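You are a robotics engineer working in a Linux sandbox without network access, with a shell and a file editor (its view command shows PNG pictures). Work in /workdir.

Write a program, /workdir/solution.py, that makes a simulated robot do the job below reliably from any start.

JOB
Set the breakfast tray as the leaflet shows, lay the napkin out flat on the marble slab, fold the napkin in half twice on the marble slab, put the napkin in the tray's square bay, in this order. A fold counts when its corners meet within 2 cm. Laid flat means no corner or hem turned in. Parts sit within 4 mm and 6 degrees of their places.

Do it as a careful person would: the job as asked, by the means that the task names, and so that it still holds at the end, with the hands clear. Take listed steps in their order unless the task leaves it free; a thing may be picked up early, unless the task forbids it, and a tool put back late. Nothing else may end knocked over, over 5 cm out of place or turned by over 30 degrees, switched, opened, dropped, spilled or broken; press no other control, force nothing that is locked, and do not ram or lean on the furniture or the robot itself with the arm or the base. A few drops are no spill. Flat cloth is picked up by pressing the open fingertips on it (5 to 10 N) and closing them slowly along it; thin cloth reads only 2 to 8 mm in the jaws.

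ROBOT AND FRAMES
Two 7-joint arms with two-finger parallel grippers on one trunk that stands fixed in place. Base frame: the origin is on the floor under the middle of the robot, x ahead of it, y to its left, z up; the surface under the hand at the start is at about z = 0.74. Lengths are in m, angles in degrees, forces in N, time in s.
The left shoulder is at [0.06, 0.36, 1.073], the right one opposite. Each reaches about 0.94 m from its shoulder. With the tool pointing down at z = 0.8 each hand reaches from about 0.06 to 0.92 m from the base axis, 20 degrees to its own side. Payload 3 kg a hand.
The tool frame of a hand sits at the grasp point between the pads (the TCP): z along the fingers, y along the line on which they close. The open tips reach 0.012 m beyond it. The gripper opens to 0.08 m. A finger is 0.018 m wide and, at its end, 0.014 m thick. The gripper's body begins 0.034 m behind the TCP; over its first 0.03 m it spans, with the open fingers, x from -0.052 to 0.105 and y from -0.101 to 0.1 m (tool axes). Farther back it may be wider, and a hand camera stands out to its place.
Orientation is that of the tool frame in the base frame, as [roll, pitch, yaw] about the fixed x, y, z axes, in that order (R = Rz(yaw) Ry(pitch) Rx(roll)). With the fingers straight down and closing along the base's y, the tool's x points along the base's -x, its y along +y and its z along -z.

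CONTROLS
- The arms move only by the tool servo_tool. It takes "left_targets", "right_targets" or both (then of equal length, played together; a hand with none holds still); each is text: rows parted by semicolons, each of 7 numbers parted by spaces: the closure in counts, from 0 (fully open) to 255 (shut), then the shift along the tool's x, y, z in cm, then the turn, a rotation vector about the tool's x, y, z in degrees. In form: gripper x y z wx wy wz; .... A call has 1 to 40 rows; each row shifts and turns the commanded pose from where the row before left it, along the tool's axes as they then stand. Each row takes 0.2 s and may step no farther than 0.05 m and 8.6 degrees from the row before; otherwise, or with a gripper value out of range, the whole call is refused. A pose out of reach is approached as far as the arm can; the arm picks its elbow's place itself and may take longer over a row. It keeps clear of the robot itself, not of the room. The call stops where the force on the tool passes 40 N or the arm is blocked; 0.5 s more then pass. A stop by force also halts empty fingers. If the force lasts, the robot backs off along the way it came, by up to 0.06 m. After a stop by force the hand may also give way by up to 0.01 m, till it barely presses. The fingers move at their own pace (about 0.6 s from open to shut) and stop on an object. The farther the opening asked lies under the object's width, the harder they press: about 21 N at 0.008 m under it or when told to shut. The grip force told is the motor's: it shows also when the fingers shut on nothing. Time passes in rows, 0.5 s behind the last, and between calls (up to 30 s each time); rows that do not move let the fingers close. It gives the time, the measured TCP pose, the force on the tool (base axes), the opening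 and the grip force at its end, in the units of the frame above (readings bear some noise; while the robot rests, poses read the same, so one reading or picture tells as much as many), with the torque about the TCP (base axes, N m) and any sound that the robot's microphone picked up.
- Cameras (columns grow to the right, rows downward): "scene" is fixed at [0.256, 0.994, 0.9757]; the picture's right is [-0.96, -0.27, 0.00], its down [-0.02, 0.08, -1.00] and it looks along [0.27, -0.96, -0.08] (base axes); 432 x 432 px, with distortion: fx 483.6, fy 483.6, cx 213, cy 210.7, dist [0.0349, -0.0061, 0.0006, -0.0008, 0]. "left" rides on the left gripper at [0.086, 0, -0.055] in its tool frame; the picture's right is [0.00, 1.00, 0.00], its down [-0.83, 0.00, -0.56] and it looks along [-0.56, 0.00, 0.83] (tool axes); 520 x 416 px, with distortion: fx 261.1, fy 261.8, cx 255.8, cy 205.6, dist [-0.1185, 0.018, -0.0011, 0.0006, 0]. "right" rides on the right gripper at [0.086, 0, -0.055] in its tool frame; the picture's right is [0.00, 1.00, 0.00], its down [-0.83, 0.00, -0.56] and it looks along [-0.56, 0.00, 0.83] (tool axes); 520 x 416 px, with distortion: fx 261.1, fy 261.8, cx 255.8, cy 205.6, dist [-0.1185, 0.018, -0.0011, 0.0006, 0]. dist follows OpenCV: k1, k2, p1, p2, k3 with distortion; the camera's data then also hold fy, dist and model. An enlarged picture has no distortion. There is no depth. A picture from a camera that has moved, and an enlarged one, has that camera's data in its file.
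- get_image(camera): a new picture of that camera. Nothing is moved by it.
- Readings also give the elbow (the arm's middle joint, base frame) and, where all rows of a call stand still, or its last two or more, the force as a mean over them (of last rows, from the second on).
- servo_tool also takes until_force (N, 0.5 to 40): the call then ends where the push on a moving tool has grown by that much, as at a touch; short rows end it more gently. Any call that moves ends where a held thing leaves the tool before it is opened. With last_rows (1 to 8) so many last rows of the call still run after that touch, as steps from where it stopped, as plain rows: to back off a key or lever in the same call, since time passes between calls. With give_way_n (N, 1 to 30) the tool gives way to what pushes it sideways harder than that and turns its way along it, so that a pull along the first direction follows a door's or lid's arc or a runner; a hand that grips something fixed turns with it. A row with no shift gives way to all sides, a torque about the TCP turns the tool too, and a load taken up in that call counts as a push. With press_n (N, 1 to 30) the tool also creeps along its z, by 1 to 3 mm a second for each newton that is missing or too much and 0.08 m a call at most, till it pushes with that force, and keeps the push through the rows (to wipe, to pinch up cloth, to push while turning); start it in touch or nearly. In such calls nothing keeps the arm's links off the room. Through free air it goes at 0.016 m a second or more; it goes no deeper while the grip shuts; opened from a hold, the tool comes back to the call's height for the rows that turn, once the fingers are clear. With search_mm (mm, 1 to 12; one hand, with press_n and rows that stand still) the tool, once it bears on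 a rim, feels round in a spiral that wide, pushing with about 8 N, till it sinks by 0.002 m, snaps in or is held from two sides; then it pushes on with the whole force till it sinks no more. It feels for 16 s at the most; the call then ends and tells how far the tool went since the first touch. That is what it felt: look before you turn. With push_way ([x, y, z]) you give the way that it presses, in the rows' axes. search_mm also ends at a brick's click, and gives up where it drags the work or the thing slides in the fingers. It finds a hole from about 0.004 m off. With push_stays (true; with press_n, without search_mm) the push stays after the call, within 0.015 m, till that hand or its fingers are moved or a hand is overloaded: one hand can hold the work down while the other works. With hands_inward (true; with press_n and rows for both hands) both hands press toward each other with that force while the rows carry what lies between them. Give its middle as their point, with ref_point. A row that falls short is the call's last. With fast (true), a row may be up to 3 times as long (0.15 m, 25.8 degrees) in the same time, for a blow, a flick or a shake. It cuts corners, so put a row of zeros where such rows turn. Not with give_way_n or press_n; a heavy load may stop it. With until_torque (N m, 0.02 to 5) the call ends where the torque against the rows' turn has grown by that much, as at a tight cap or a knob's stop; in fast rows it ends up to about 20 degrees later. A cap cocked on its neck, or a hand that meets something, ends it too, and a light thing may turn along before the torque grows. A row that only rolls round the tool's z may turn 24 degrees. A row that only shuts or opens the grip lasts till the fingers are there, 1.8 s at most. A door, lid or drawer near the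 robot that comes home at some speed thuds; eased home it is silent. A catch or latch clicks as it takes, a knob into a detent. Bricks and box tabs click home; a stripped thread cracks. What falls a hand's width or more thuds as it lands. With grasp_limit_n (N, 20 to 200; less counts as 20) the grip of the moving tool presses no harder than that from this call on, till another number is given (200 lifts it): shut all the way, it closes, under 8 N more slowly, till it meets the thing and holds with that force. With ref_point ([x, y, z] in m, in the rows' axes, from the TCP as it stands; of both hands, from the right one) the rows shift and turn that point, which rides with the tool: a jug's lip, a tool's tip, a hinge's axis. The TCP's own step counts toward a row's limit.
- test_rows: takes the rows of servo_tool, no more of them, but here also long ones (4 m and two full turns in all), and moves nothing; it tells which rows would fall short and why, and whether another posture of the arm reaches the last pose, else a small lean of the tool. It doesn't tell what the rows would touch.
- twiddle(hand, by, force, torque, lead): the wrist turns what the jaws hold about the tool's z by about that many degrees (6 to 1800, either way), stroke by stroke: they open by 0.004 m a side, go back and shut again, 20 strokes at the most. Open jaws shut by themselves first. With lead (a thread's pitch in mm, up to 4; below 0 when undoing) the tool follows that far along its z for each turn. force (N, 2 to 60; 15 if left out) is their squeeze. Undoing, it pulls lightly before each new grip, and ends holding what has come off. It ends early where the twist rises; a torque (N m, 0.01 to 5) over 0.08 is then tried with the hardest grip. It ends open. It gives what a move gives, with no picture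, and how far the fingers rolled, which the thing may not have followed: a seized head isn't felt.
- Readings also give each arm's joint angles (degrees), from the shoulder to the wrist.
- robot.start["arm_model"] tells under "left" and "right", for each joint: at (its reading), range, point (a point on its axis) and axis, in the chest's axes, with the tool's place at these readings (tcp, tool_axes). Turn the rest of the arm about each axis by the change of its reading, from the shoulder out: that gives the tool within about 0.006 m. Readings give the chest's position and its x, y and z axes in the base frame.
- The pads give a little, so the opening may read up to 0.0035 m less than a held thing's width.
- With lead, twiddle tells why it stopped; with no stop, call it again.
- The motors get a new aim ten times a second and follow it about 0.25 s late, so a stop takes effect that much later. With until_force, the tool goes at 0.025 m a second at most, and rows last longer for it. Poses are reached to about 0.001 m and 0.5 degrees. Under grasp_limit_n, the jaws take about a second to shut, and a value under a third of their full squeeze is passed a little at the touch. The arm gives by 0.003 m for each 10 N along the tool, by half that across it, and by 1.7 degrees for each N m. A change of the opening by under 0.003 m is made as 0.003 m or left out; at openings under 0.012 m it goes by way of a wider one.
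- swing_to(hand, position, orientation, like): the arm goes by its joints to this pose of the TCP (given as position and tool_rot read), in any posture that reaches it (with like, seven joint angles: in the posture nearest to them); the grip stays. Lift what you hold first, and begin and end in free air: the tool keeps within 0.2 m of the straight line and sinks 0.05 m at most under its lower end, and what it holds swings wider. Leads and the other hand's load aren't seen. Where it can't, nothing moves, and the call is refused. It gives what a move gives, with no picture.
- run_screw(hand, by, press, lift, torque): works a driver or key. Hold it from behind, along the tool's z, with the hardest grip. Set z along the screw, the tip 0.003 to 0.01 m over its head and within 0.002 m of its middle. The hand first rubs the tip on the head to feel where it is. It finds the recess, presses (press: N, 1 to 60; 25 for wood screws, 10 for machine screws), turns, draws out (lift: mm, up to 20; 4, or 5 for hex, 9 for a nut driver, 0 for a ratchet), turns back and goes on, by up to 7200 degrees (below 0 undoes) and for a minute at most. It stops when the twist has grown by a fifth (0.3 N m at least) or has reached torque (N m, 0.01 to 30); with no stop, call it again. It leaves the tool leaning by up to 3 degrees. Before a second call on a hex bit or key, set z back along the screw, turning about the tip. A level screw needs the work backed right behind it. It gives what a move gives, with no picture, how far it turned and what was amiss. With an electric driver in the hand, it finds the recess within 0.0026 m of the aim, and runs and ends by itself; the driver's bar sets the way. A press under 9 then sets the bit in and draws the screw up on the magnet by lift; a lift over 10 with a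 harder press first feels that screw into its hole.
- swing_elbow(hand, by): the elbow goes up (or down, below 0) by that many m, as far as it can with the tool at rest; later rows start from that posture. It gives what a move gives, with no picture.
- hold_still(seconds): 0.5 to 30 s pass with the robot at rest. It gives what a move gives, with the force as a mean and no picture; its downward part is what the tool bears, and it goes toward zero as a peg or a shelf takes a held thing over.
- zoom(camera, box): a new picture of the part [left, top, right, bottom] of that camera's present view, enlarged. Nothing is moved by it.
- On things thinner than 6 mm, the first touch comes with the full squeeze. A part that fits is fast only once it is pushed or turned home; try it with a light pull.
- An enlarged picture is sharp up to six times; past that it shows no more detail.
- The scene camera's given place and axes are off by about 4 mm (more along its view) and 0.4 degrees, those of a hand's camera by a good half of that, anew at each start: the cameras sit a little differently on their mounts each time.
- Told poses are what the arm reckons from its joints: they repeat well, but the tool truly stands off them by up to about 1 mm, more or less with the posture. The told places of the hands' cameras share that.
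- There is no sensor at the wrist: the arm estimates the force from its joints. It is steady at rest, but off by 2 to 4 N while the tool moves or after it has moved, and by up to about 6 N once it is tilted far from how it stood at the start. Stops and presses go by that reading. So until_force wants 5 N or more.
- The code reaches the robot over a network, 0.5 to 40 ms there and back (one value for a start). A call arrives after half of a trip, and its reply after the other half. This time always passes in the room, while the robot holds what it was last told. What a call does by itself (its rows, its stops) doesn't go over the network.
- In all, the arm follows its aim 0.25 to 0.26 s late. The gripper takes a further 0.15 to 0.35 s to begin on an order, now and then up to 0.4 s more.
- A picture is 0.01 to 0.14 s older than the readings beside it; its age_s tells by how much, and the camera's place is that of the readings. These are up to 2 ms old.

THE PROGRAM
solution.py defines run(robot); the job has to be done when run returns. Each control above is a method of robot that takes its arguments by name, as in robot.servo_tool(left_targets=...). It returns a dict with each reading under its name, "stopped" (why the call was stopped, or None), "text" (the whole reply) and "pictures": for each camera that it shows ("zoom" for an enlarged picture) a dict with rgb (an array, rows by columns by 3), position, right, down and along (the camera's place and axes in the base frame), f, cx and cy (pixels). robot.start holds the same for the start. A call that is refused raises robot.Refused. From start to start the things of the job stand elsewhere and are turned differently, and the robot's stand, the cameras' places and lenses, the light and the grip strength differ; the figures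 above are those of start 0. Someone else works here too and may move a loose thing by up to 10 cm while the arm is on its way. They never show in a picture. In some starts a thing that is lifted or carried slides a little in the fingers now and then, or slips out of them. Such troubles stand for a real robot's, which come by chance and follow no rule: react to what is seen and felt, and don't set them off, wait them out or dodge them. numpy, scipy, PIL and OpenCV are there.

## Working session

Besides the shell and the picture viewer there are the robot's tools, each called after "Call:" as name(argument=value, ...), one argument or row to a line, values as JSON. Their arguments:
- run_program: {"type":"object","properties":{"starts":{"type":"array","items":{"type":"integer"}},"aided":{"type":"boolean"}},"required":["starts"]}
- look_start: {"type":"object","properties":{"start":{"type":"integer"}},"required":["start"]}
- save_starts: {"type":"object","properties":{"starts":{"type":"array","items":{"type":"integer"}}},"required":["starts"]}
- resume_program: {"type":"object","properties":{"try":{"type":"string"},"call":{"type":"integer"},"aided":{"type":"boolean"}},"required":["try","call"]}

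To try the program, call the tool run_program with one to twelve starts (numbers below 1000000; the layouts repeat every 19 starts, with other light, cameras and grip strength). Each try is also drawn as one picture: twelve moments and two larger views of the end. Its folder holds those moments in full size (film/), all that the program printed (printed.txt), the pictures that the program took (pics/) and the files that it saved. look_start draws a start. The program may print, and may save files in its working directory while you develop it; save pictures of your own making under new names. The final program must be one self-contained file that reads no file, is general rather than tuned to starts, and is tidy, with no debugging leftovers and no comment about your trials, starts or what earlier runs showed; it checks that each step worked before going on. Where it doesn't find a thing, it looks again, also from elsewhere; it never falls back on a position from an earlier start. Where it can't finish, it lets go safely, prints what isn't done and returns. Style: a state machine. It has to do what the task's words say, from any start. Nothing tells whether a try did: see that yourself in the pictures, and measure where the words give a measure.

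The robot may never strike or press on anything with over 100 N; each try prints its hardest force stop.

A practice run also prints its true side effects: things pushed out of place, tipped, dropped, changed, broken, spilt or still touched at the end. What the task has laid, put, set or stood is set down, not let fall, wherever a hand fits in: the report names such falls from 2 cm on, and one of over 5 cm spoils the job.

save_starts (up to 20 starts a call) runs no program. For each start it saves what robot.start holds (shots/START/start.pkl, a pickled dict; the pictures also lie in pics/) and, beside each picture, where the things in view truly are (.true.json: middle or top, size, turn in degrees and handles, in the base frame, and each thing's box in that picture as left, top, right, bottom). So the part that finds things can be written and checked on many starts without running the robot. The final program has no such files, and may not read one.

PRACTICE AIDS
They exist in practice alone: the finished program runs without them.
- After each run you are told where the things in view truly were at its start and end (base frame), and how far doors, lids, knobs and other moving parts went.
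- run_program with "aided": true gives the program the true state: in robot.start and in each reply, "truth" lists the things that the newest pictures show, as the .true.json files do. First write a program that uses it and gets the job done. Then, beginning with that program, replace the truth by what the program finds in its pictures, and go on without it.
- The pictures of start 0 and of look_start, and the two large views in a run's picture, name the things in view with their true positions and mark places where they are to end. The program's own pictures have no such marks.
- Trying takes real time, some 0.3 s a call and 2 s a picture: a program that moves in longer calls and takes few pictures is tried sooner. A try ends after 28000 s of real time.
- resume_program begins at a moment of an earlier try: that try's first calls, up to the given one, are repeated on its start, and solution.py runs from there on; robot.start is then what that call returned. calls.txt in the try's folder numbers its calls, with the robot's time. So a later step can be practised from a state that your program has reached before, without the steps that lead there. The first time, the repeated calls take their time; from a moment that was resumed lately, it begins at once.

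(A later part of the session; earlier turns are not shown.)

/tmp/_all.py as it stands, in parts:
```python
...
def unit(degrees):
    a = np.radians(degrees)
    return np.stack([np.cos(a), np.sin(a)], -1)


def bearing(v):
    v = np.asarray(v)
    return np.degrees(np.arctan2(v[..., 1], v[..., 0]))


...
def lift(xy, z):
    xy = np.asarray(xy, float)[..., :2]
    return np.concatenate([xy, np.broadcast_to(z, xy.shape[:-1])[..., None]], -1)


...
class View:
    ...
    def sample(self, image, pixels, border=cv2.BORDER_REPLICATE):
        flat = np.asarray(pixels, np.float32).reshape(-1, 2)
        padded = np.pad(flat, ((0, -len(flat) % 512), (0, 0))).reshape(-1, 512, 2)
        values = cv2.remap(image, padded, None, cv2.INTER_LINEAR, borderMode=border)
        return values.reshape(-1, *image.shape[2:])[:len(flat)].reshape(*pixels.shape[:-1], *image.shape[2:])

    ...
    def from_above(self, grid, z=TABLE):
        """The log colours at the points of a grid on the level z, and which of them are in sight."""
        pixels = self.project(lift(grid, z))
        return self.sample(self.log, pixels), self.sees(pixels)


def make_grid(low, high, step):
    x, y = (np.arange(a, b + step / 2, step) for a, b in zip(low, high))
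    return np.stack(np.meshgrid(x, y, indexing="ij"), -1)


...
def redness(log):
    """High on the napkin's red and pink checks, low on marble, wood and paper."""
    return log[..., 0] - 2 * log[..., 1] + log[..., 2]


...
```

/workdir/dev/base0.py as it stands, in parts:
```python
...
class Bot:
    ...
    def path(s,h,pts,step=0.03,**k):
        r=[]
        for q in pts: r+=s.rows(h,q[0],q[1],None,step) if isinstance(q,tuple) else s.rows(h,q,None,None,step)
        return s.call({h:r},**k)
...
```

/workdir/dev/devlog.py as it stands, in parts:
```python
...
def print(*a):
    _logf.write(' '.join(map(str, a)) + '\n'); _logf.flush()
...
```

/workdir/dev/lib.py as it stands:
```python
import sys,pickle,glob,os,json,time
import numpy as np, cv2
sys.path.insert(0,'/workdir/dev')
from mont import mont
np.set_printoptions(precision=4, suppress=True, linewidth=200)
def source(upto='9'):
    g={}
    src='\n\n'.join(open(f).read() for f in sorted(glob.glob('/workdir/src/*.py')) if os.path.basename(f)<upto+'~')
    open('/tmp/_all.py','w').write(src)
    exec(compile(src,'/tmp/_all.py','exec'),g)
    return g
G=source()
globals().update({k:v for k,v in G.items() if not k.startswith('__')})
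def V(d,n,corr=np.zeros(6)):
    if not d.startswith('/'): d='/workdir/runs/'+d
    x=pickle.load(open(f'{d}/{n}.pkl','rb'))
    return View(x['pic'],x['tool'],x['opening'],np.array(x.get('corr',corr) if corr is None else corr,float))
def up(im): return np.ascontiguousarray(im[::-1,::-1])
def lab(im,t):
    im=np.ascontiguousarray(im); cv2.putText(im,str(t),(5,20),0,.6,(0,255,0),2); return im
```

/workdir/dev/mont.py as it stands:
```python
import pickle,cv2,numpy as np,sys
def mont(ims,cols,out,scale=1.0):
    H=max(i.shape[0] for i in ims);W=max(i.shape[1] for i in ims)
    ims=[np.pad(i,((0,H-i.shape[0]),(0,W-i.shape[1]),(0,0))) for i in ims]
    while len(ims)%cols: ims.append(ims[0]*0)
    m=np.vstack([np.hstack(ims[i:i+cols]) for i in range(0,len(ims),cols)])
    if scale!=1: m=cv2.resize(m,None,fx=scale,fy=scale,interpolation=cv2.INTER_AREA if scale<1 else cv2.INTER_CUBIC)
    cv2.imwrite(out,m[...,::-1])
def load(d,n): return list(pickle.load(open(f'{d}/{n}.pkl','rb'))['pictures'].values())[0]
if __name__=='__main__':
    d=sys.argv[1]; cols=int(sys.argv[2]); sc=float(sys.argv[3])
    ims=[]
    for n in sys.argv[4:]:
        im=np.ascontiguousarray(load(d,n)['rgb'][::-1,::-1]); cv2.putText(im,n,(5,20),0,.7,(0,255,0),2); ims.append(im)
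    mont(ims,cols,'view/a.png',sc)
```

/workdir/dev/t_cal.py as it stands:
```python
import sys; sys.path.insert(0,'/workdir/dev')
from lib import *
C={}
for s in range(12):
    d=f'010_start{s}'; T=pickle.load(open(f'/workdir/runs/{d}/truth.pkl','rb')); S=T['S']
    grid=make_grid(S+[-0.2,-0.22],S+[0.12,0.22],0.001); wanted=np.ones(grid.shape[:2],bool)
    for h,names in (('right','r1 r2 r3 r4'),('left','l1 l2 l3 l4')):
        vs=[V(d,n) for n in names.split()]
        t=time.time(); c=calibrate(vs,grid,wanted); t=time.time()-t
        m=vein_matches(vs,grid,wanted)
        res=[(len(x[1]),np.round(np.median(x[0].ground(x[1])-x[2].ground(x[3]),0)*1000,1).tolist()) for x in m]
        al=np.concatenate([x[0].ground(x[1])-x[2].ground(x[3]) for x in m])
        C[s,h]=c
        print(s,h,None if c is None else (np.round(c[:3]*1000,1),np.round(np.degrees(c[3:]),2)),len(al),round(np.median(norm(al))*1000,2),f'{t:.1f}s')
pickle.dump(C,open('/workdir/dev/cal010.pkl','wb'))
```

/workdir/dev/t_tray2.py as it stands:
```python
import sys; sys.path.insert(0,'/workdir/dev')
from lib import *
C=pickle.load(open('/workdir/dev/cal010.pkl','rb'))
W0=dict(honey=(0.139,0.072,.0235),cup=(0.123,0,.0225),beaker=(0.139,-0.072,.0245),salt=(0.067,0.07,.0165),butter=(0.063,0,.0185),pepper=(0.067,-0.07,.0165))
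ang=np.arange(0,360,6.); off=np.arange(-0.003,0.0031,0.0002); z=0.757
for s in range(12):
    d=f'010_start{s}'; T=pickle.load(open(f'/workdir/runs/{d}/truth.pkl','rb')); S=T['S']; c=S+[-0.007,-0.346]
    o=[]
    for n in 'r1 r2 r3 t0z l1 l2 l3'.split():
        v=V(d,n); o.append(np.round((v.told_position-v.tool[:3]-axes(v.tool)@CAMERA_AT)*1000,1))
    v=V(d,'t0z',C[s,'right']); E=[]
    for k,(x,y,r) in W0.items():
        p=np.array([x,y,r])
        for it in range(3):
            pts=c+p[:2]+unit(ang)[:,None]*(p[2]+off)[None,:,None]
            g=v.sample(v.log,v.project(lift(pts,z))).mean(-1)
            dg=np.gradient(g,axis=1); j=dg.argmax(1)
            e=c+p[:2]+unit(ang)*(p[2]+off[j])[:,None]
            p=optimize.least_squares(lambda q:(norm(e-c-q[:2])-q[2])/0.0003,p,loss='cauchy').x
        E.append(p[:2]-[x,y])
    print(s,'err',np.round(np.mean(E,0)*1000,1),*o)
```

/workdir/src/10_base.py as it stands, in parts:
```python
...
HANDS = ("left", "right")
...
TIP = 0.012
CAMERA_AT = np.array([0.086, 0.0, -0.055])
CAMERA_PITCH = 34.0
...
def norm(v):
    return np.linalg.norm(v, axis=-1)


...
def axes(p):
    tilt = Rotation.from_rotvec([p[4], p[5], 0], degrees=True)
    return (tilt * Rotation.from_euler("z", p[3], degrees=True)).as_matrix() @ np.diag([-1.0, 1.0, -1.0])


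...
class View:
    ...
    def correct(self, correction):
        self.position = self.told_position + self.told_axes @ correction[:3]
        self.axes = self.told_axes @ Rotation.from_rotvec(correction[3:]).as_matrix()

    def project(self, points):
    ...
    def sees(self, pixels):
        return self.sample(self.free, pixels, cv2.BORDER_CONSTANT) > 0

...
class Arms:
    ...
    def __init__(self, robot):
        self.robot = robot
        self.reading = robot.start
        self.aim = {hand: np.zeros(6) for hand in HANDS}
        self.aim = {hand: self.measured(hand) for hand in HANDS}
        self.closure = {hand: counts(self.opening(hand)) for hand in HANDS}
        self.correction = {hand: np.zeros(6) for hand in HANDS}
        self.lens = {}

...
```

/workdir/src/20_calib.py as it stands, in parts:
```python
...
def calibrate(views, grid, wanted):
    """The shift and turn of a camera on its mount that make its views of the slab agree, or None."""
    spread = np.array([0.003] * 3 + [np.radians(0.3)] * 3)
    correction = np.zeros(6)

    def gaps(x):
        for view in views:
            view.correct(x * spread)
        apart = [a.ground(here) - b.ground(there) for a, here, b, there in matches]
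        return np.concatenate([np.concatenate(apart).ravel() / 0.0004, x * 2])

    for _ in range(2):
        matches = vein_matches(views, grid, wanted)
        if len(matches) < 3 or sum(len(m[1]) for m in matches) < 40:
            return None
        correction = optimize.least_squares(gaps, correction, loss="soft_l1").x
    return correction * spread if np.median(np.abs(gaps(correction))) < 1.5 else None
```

```bash
cd /workdir; python3 - <<'E'
import re
s=open('src/10_base.py').read()
s=s.replace("CAMERA_AT = np.array([0.086, 0.0, -0.055])","CAMERA_AT = np.array([0.0855, 0.0, -0.054])")
s=s.replace("""        self.position = self.told_position + self.told_axes @ correction[:3]
        self.axes = self.told_axes @ Rotation.from_rotvec(correction[3:]).as_matrix()
""","""        \"\"\"Applies a shift and a turn of the camera on its mount, and a shift in the base frame.\"\"\"
        self.position = self.told_position + self.told_axes @ correction[:3] + correction[6:]
        self.axes = self.told_axes @ Rotation.from_rotvec(correction[3:6]).as_matrix()
""")
s=s.replace("self.correction = {hand: np.zeros(6) for hand in HANDS}","self.correction = {hand: np.zeros(9) for hand in HANDS}")
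open('src/10_base.py','w').write(s)
s=open('src/20_calib.py').read()
s=s.replace("""    correction = np.zeros(6)

    def gaps(x):
        for view in views:
            view.correct(x * spread)
""","""    to_tool = np.mean([v.tool[:3] + axes(v.tool) @ CAMERA_AT - v.told_position for v in views], 0)
    mount = np.zeros(6)

    def gaps(x):
        for view in views:
            view.correct(np.append(x * spread, to_tool))
""")
s=s.replace("""        correction = optimize.least_squares(gaps, correction, loss="soft_l1").x
    return correction * spread if np.median(np.abs(gaps(correction))) < 1.5 else None""","""        mount = optimize.least_squares(gaps, mount, loss="soft_l1").x
    return np.append(mount * spread, to_tool) if np.median(np.abs(gaps(mount))) < 1.5 else None""")
open('src/20_calib.py','w').write(s)
s=open('dev/lib.py').read().replace("corr=np.zeros(6)","corr=np.zeros(9)")
open('dev/lib.py','w').write(s)
E
sed -i 's/np.degrees(c\[3:\])/np.degrees(c[3:6])/' dev/t_cal.py; python3 dev/t_cal.py >/dev/null; python3 dev/t_tray2.py | cut -c1-22 | tr '\n' ' '
cat > dev/t_parts0.py <<'E'
import sys; sys.path.insert(0,'/workdir/dev')
from lib import *
C=pickle.load(open('/workdir/dev/cal010.pkl','rb'))
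names=['blue coffee beaker','small honey pot','yellow egg cup','boiled egg','salt shaker','pepper shaker','green butter pot','wooden egg rest']
rows={n:[] for n in names}
for s in range(12):
    d=f'010_start{s}'; T={t['name']:t for t in pickle.load(open(f'/workdir/runs/{d}/truth.pkl','rb'))['truth']}
    for vn in ('p0z','p1z'):
        v=V(d,vn,C[s,'left'])
        for n in names:
            if n not in T: continue
            c=np.array(T[n]['centre']); px=v.project(c); dd=c-v.position; r=int(0.045*v.focal[0]/(dd@v.axes[:,2]))
            if (px>r*0.8).all() and (px<v.size-r*.8).all() and v.sees(px[None])[0]:
                im=cv2.getRectSubPix(v.rgb,(2*r,2*r),tuple(px)); im=cv2.resize(im,(230,230),interpolation=cv2.INTER_CUBIC)
                sl=np.degrees(np.arctan2(norm(dd[:2]),-dd[2]))
                rows[n].append((sl,lab(up(im),f'{s} {sl:.0f}')))
ims=[]
for n in names:
    r=sorted(rows[n],key=lambda x:-x[0]); idx=np.linspace(0,len(r)-1,8).astype(int); ims+=[r[i][1] for i in idx]
mont(ims,8,'/workdir/view/a.png',1)
E
python3 dev/t_parts0.py
```

```text
0 err [-0.4  1.5] [0.8 1 err [0.2 1.6] [-1.1  2 err [0.2 0.1] [-0.5  3 err [-0.9  1.1] [ 0. 4 err [ 0.  -0.5] [0.9 5 err [-0.6  0.8] [1.2 6 err [-0.2  0.5] [ 0. 7 err [-0.4  1.4] [ 1. 8 err [-0.2  0.8] [-0. 9 err [-0.5  0.3] [-0. 10 err [-0.5  0.9] [ 0 11 err [0.8 0.6] [ 1.  
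```

View /workdir/view/a.png

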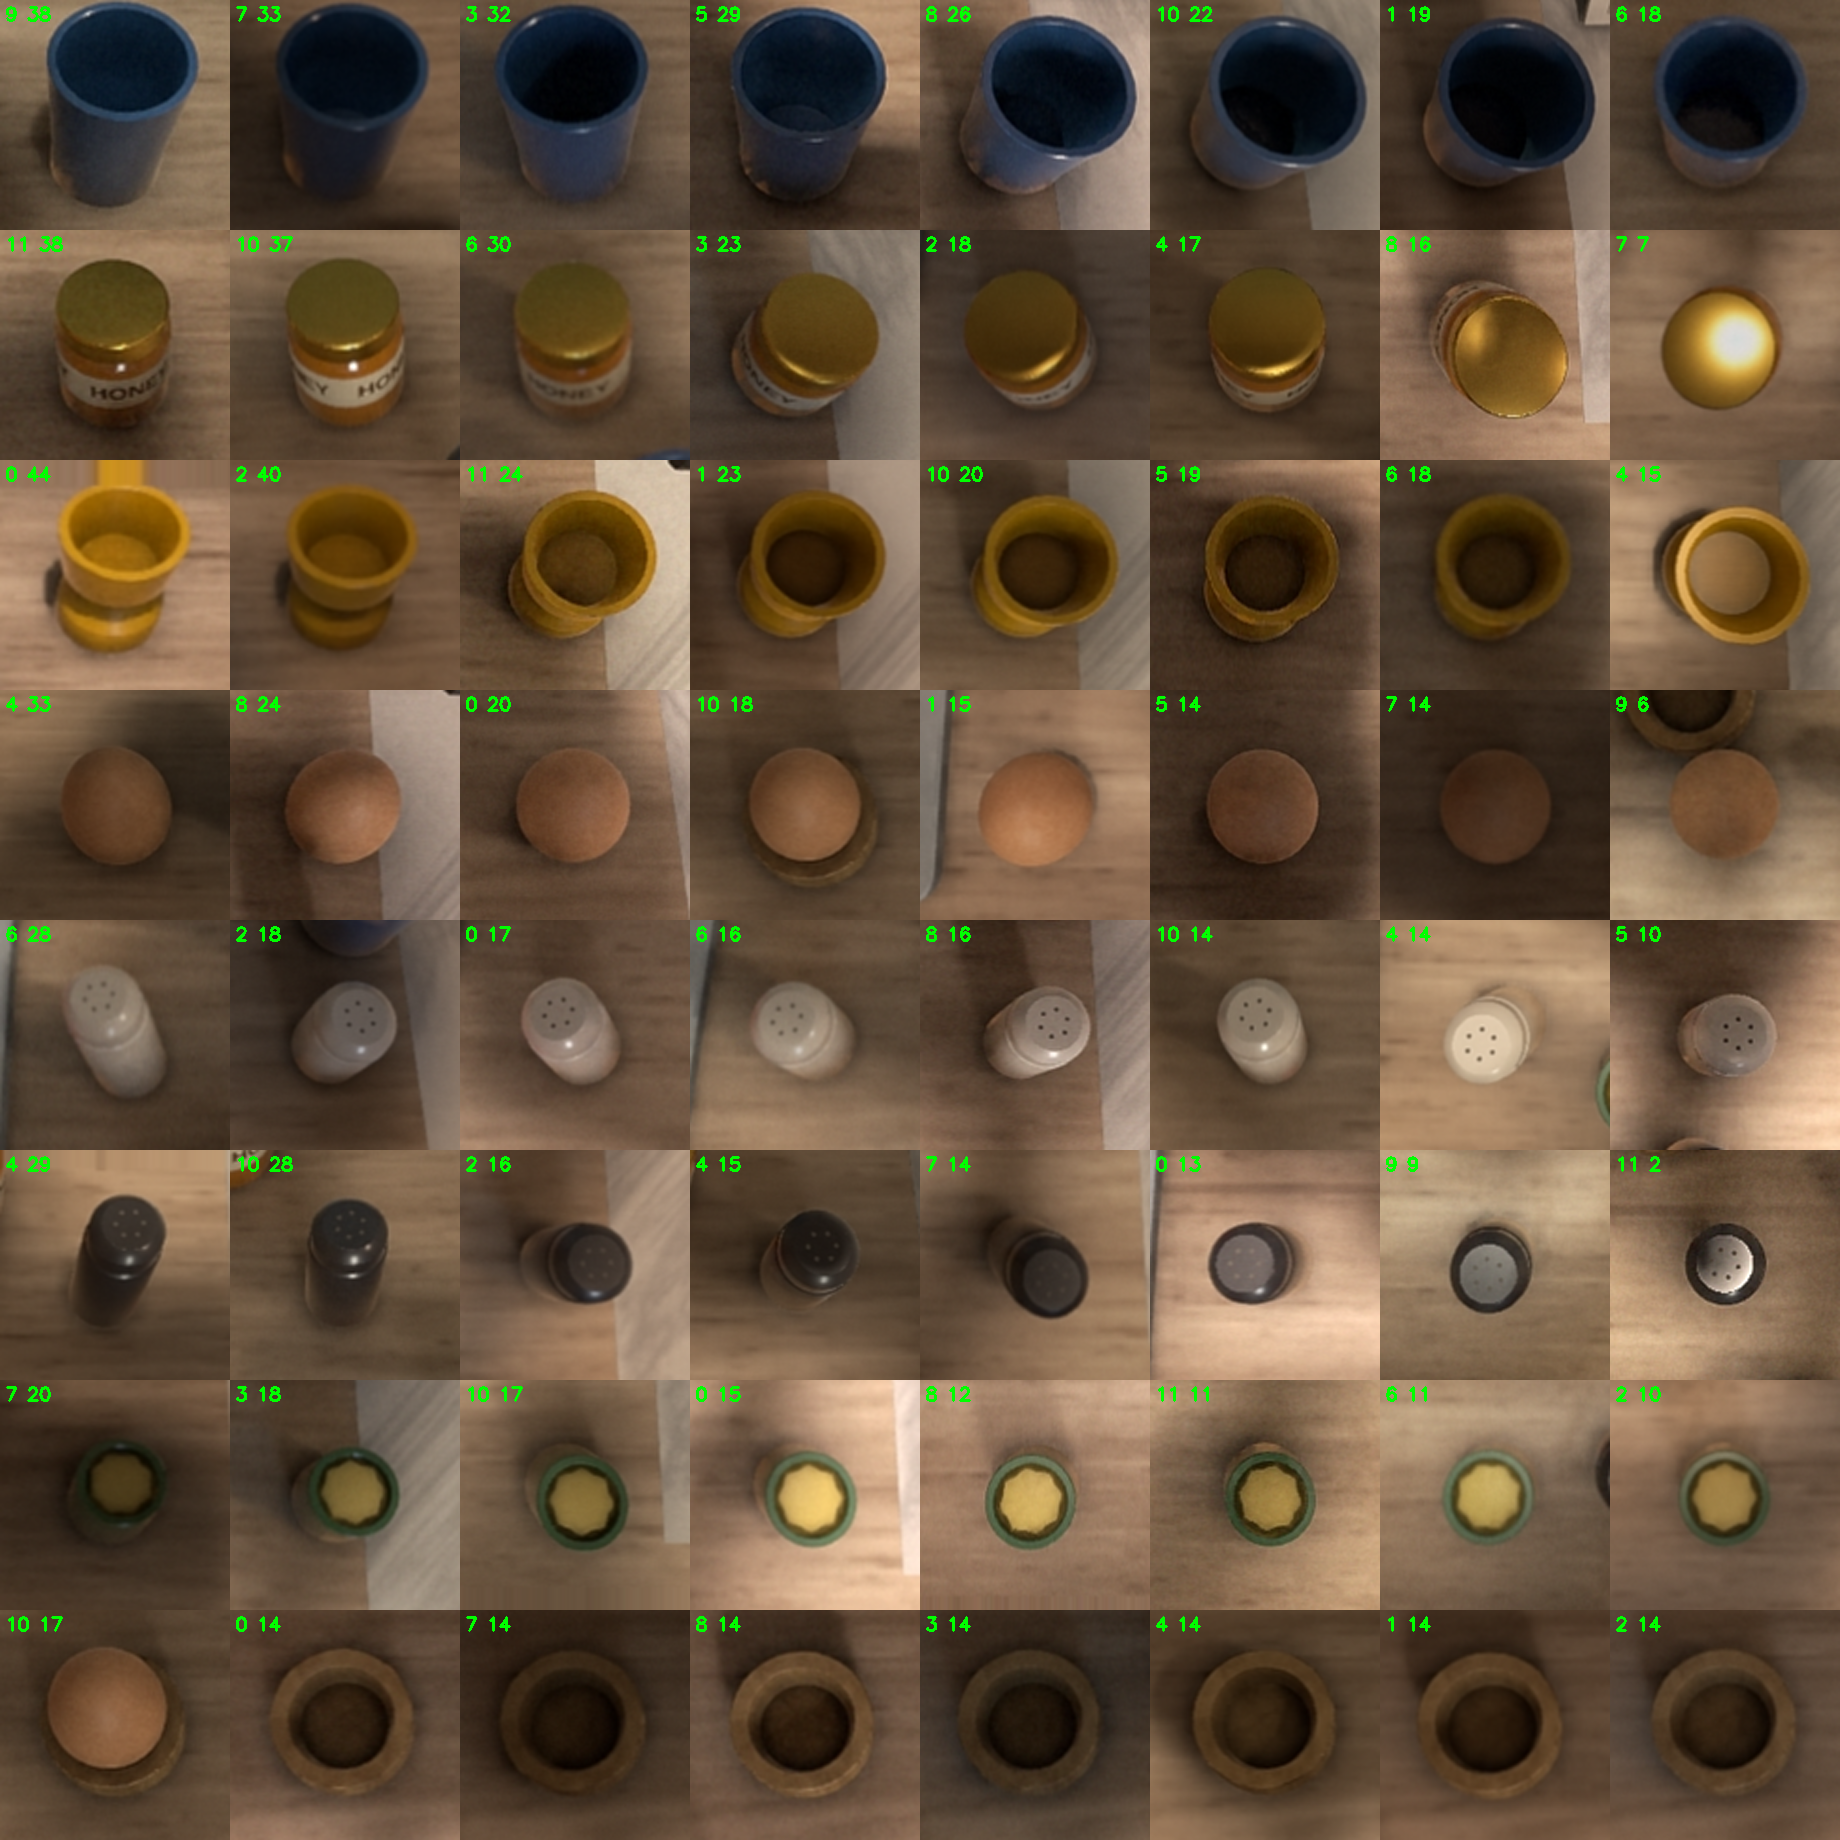

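```bash
cd /workdir; cat > src/30_parts.py <<'E'
# ---------------------------------------------------------------- finding the round parts

UP = np.array([0.0, 0.0, 1.0])


class Shape:
    """A round part: its profile (radius, height) and rims in mm, and its colour against the marble."""

    def __init__(self, profile, rims, tint, tint_spread):
        self.profile, self.rims = np.array(profile) / 1000, np.reshape(rims, (-1, 2)) / 1000
        self.radius, self.height = self.profile.max(0)
        self.tint, self.tint_spread = np.array(tint), np.array(tint_spread)
        self.skin = np.concatenate([lift(r * unit(np.arange(0, 360, 5)), z) for r, z in self.profile])
        self.outlines = np.array([self._outline(slant) for slant in range(0, 181, 2)])

    def _outline(self, slant):
        """Points and outward normals of the edges that show from this far off the part's axis."""
        s, c = np.sin(np.radians(slant)), np.cos(np.radians(slant))
        plane = np.array([[0, 1, 0], [-c, 0, s]])
        offsets = self.skin - [0, 0, self.height / 2]
        flat = offsets @ plane.T / (0.2 - offsets @ [s, 0, c])[:, None]
        hull = cv2.convexHull(flat.astype(np.float32), returnPoints=False)[:, 0]
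        hull = np.append(hull, hull[0])
        run = np.append(0, np.cumsum(norm(np.diff(flat[hull], axis=0))))
        at = np.linspace(0, run[-1], 48, endpoint=False)

        def along(values, shift=0.0):
            return np.stack([np.interp((at + shift) % run[-1], run, v) for v in values[hull].T], -1)

        tangent = along(flat, run[-1] / 150) - along(flat, -run[-1] / 150)
        points, normals = [along(self.skin)], [unit(bearing(tangent) - 90) @ plane]
        for r, z in self.rims:
            outward = lift(unit(np.arange(0, 360, 20)), 0.0)
            points.append(r * outward + [0, 0, z])
            normals.append(outward)
        return np.concatenate(points), np.concatenate(normals)

    def edges(self, view, feet, axis):
        """The edge points and normals of the part at each of these places, as the view has them."""
        sight = view.position - feet - axis * self.height / 2
        rise = np.sum(sight * axis, -1, keepdims=True)
        toward = sight - rise * axis + 1e-9
        slant = np.degrees(np.arctan2(norm(toward), rise[:, 0]))
        toward /= norm(toward)[:, None]
        frames = np.stack([toward, np.cross(axis, toward), np.broadcast_to(axis, toward.shape)], 1)
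        table = self.outlines[np.round(slant / 2).astype(int)] @ frames[:, None]
        return table[:, 0] + feet[:, None], table[:, 1]


SHAPES = {
    "egg cup": Shape([(21, 0), (21, 6), (18, 26), (24.5, 46)], [(21.5, 46)], (0, 0, 0), (1, 1, 1)),
    "egg": Shape([(6, 0), (12, 3), (17, 9), (20, 16), (21, 23), (20, 32), (17, 41), (12, 49), (7, 52.5), (2, 54)], [],
                 (0, 0, 0), (1, 1, 1)),
    "honey pot": Shape([(20, 0), (22, 3), (22, 37), (20.5, 51), (19.5, 52)], [], (0, 0, 0), (1, 1, 1)),
    "beaker": Shape([(23, 0), (27.5, 66)], [(24.5, 66)], (0, 0, 0), (1, 1, 1)),
    "butter pot": Shape([(17, 0), (17, 28)], [(14, 28)], (0, 0, 0), (1, 1, 1)),
    "salt shaker": Shape([(14, 0), (15, 2), (15, 46), (14, 53), (10.5, 58)], [], (0, 0, 0), (1, 1, 1)),
    "pepper shaker": Shape([(14, 0), (15, 2), (15, 46), (14, 53), (10.5, 58)], [], (0, 0, 0), (1, 1, 1)),
    "egg rest": Shape([(27, 0), (27, 18)], [(20, 18)], (0, 0, 0), (1, 1, 1)),
}
E
cat > dev/t_parts1.py <<'E'
import sys; sys.path.insert(0,'/workdir/dev')
from lib import *
C=pickle.load(open('/workdir/dev/cal010.pkl','rb'))
NM={'blue coffee beaker':'beaker','small honey pot':'honey pot','yellow egg cup':'egg cup','boiled egg':'egg','salt shaker':'salt shaker','pepper shaker':'pepper shaker','green butter pot':'butter pot','wooden egg rest':'egg rest'}
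rows={n:[] for n in NM}; stats={n:[] for n in NM}; W=[]
def feat(l): return np.stack([l[...,0]-l[...,1],l[...,1]-l[...,2],l.mean(-1)],-1)
for s in range(12):
    d=f'010_start{s}'; TT=pickle.load(open(f'/workdir/runs/{d}/truth.pkl','rb')); T={t['name']:t for t in TT['truth']}; S=TT['S']
    g=make_grid(S+[-0.2,-0.22],S+[0.12,0.22],0.004)
    wh=[]
    for vn in 'l1 l2 l3 l4 p0 p1 p2 p0z'.split():
        l,seen=V(d,vn,C[s,'left']).from_above(g); ok=seen&(redness(l)<np.percentile(redness(l)[seen],50)+0.01)
        wh.append(np.median(feat(l)[ok],0))
    wh=np.array(wh); white=wh[:4].mean(0)
    l,seen=V(d,'p0',C[s,'left']).from_above(make_grid(S+[-0.2,0.24],S+[0.12,0.44],0.004))
    print(s,white,wh.std(0),'wood',np.median(feat(l)[seen],0)-white)
    for vn in ('p0','p1','p2','p0z','p1z','l1'):
        v=V(d,vn,C[s,'left'])
        for n in NM:
            if n not in T: continue
            sh=SHAPES[NM[n]]; c=np.array(T[n]['centre']); foot=lift(c,T[n]['foot_top_z'][0])
            P,N=sh.edges(v,foot[None],UP); P=P[0];N=N[0]
            if not v.sees(v.project(P)).all(): continue
            top=foot+[0,0,sh.height*0.85]
            inner=top+(P[:48]-top)*np.tile([0.3,0.6,0.85],16)[:,None]
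            fi=feat(v.sample(v.log,v.project(inner))); fo=feat(v.sample(v.log,v.project(P[:48]+N[:48]*0.006)))
            f=np.median(fi,0)-[white[0],white[1],np.median(fo[:,2])]
            stats[n].append(f)
            px=v.project(c); dd=c-v.position; r=int(0.045*v.focal[0]/(dd@v.axes[:,2]))
            if vn[-1]=='z' or vn=='p2':
                im=cv2.resize(cv2.getRectSubPix(v.rgb,(2*r,2*r),tuple(px)),(230,230),interpolation=cv2.INTER_CUBIC)
                for a,b in zip(v.project(P),v.project(P+N*0.002)):
                    a,b=[np.round(((q-px)*115/r+114.5)*16).astype(int) for q in (a,b)]
                    cv2.line(im,tuple(a),tuple(b),(0,255,0),1,cv2.LINE_AA,4)
                sl=np.degrees(np.arctan2(norm(dd[:2]),-dd[2])); rows[n].append((sl,lab(up(im),f'{s} {sl:.0f}')))
for n in NM: a=np.array(stats[n]); print(n,len(a),np.median(a,0).round(2),a.min(0).round(2),a.max(0).round(2))
ims=[]
for n in NM:
    r=sorted(rows[n],key=lambda x:-x[0]); idx=np.linspace(0,len(r)*.6,4).astype(int); ims+=[r[i][1] for i in idx]
mont(ims,8,'/workdir/view/a.png',1)
E
python3 dev/t_parts1.py
```

```text
0 [0.1126 0.0915 5.2339] [0.0072 0.0068 0.0626] wood [ 0.1192  0.1269 -0.6369]
1 [0.1423 0.1327 4.9397] [0.0031 0.0013 0.06  ] wood [ 0.1136  0.1305 -0.6376]
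2 [0.1432 0.1365 4.9106] [0.0027 0.0051 0.0519] wood [ 0.0935  0.1031 -0.5317]
3 [0.0908 0.1092 4.9376] [0.0039 0.0055 0.0434] wood [ 0.1101  0.1184 -0.6277]
4 [0.1062 0.1403 5.1188] [0.0013 0.0021 0.0353] wood [ 0.123   0.1429 -0.68  ]
5 [0.1074 0.0937 5.2725] [0.002  0.002  0.0446] wood [ 0.1388  0.1464 -0.85  ]
6 [0.0901 0.1158 5.0883] [0.0045 0.0033 0.0414] wood [ 0.1163  0.1235 -0.7258]
7 [0.1236 0.1358 4.9203] [0.003  0.0016 0.0583] wood [ 0.1233  0.1383 -0.705 ]
8 [0.1233 0.0945 5.0721] [0.0023 0.0014 0.0431] wood [ 0.12    0.1367 -0.5672]
9 [0.0745 0.1342 5.1624] [0.0099 0.0117 0.0841] wood [ 0.1303  0.1494 -0.5679]
10 [0.1028 0.1324 4.9373] [0.0021 0.0026 0.0526] wood [ 0.1138  0.1299 -0.5091]
11 [0.1087 0.1376 5.1137] [0.0047 0.0032 0.0712] wood [ 0.1188  0.132  -0.6119]
blue coffee beaker 44 [-0.42 -0.42 -1.05] [-0.57 -0.5  -1.78] [-0.22 -0.28 -0.68]
small honey pot 42 [ 0.19  0.8  -0.19] [ 0.08  0.7  -0.63] [0.25 0.91 0.16]
yellow egg cup 53 [ 0.26  1.08 -0.67] [ 0.14  0.42 -1.05] [0.32 1.46 0.21]
boiled egg 54 [ 0.25  0.26 -0.04] [ 0.22  0.21 -0.6 ] [0.3  0.31 0.44]
salt shaker 51 [0.02 0.02 0.39] [-0.05 -0.07 -0.04] [0.07 0.08 0.66]
pepper shaker 46 [ 0.03 -0.01 -0.57] [-0.03 -0.05 -0.9 ] [ 0.09  0.09 -0.19]
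green butter pot 46 [ 0.05  0.42 -0.18] [-0.02  0.38 -0.34] [ 0.09  0.53 -0.02]
wooden egg rest 50 [ 0.21  0.34 -0.47] [ 0.12  0.16 -0.87] [0.28 0.43 0.25]
```

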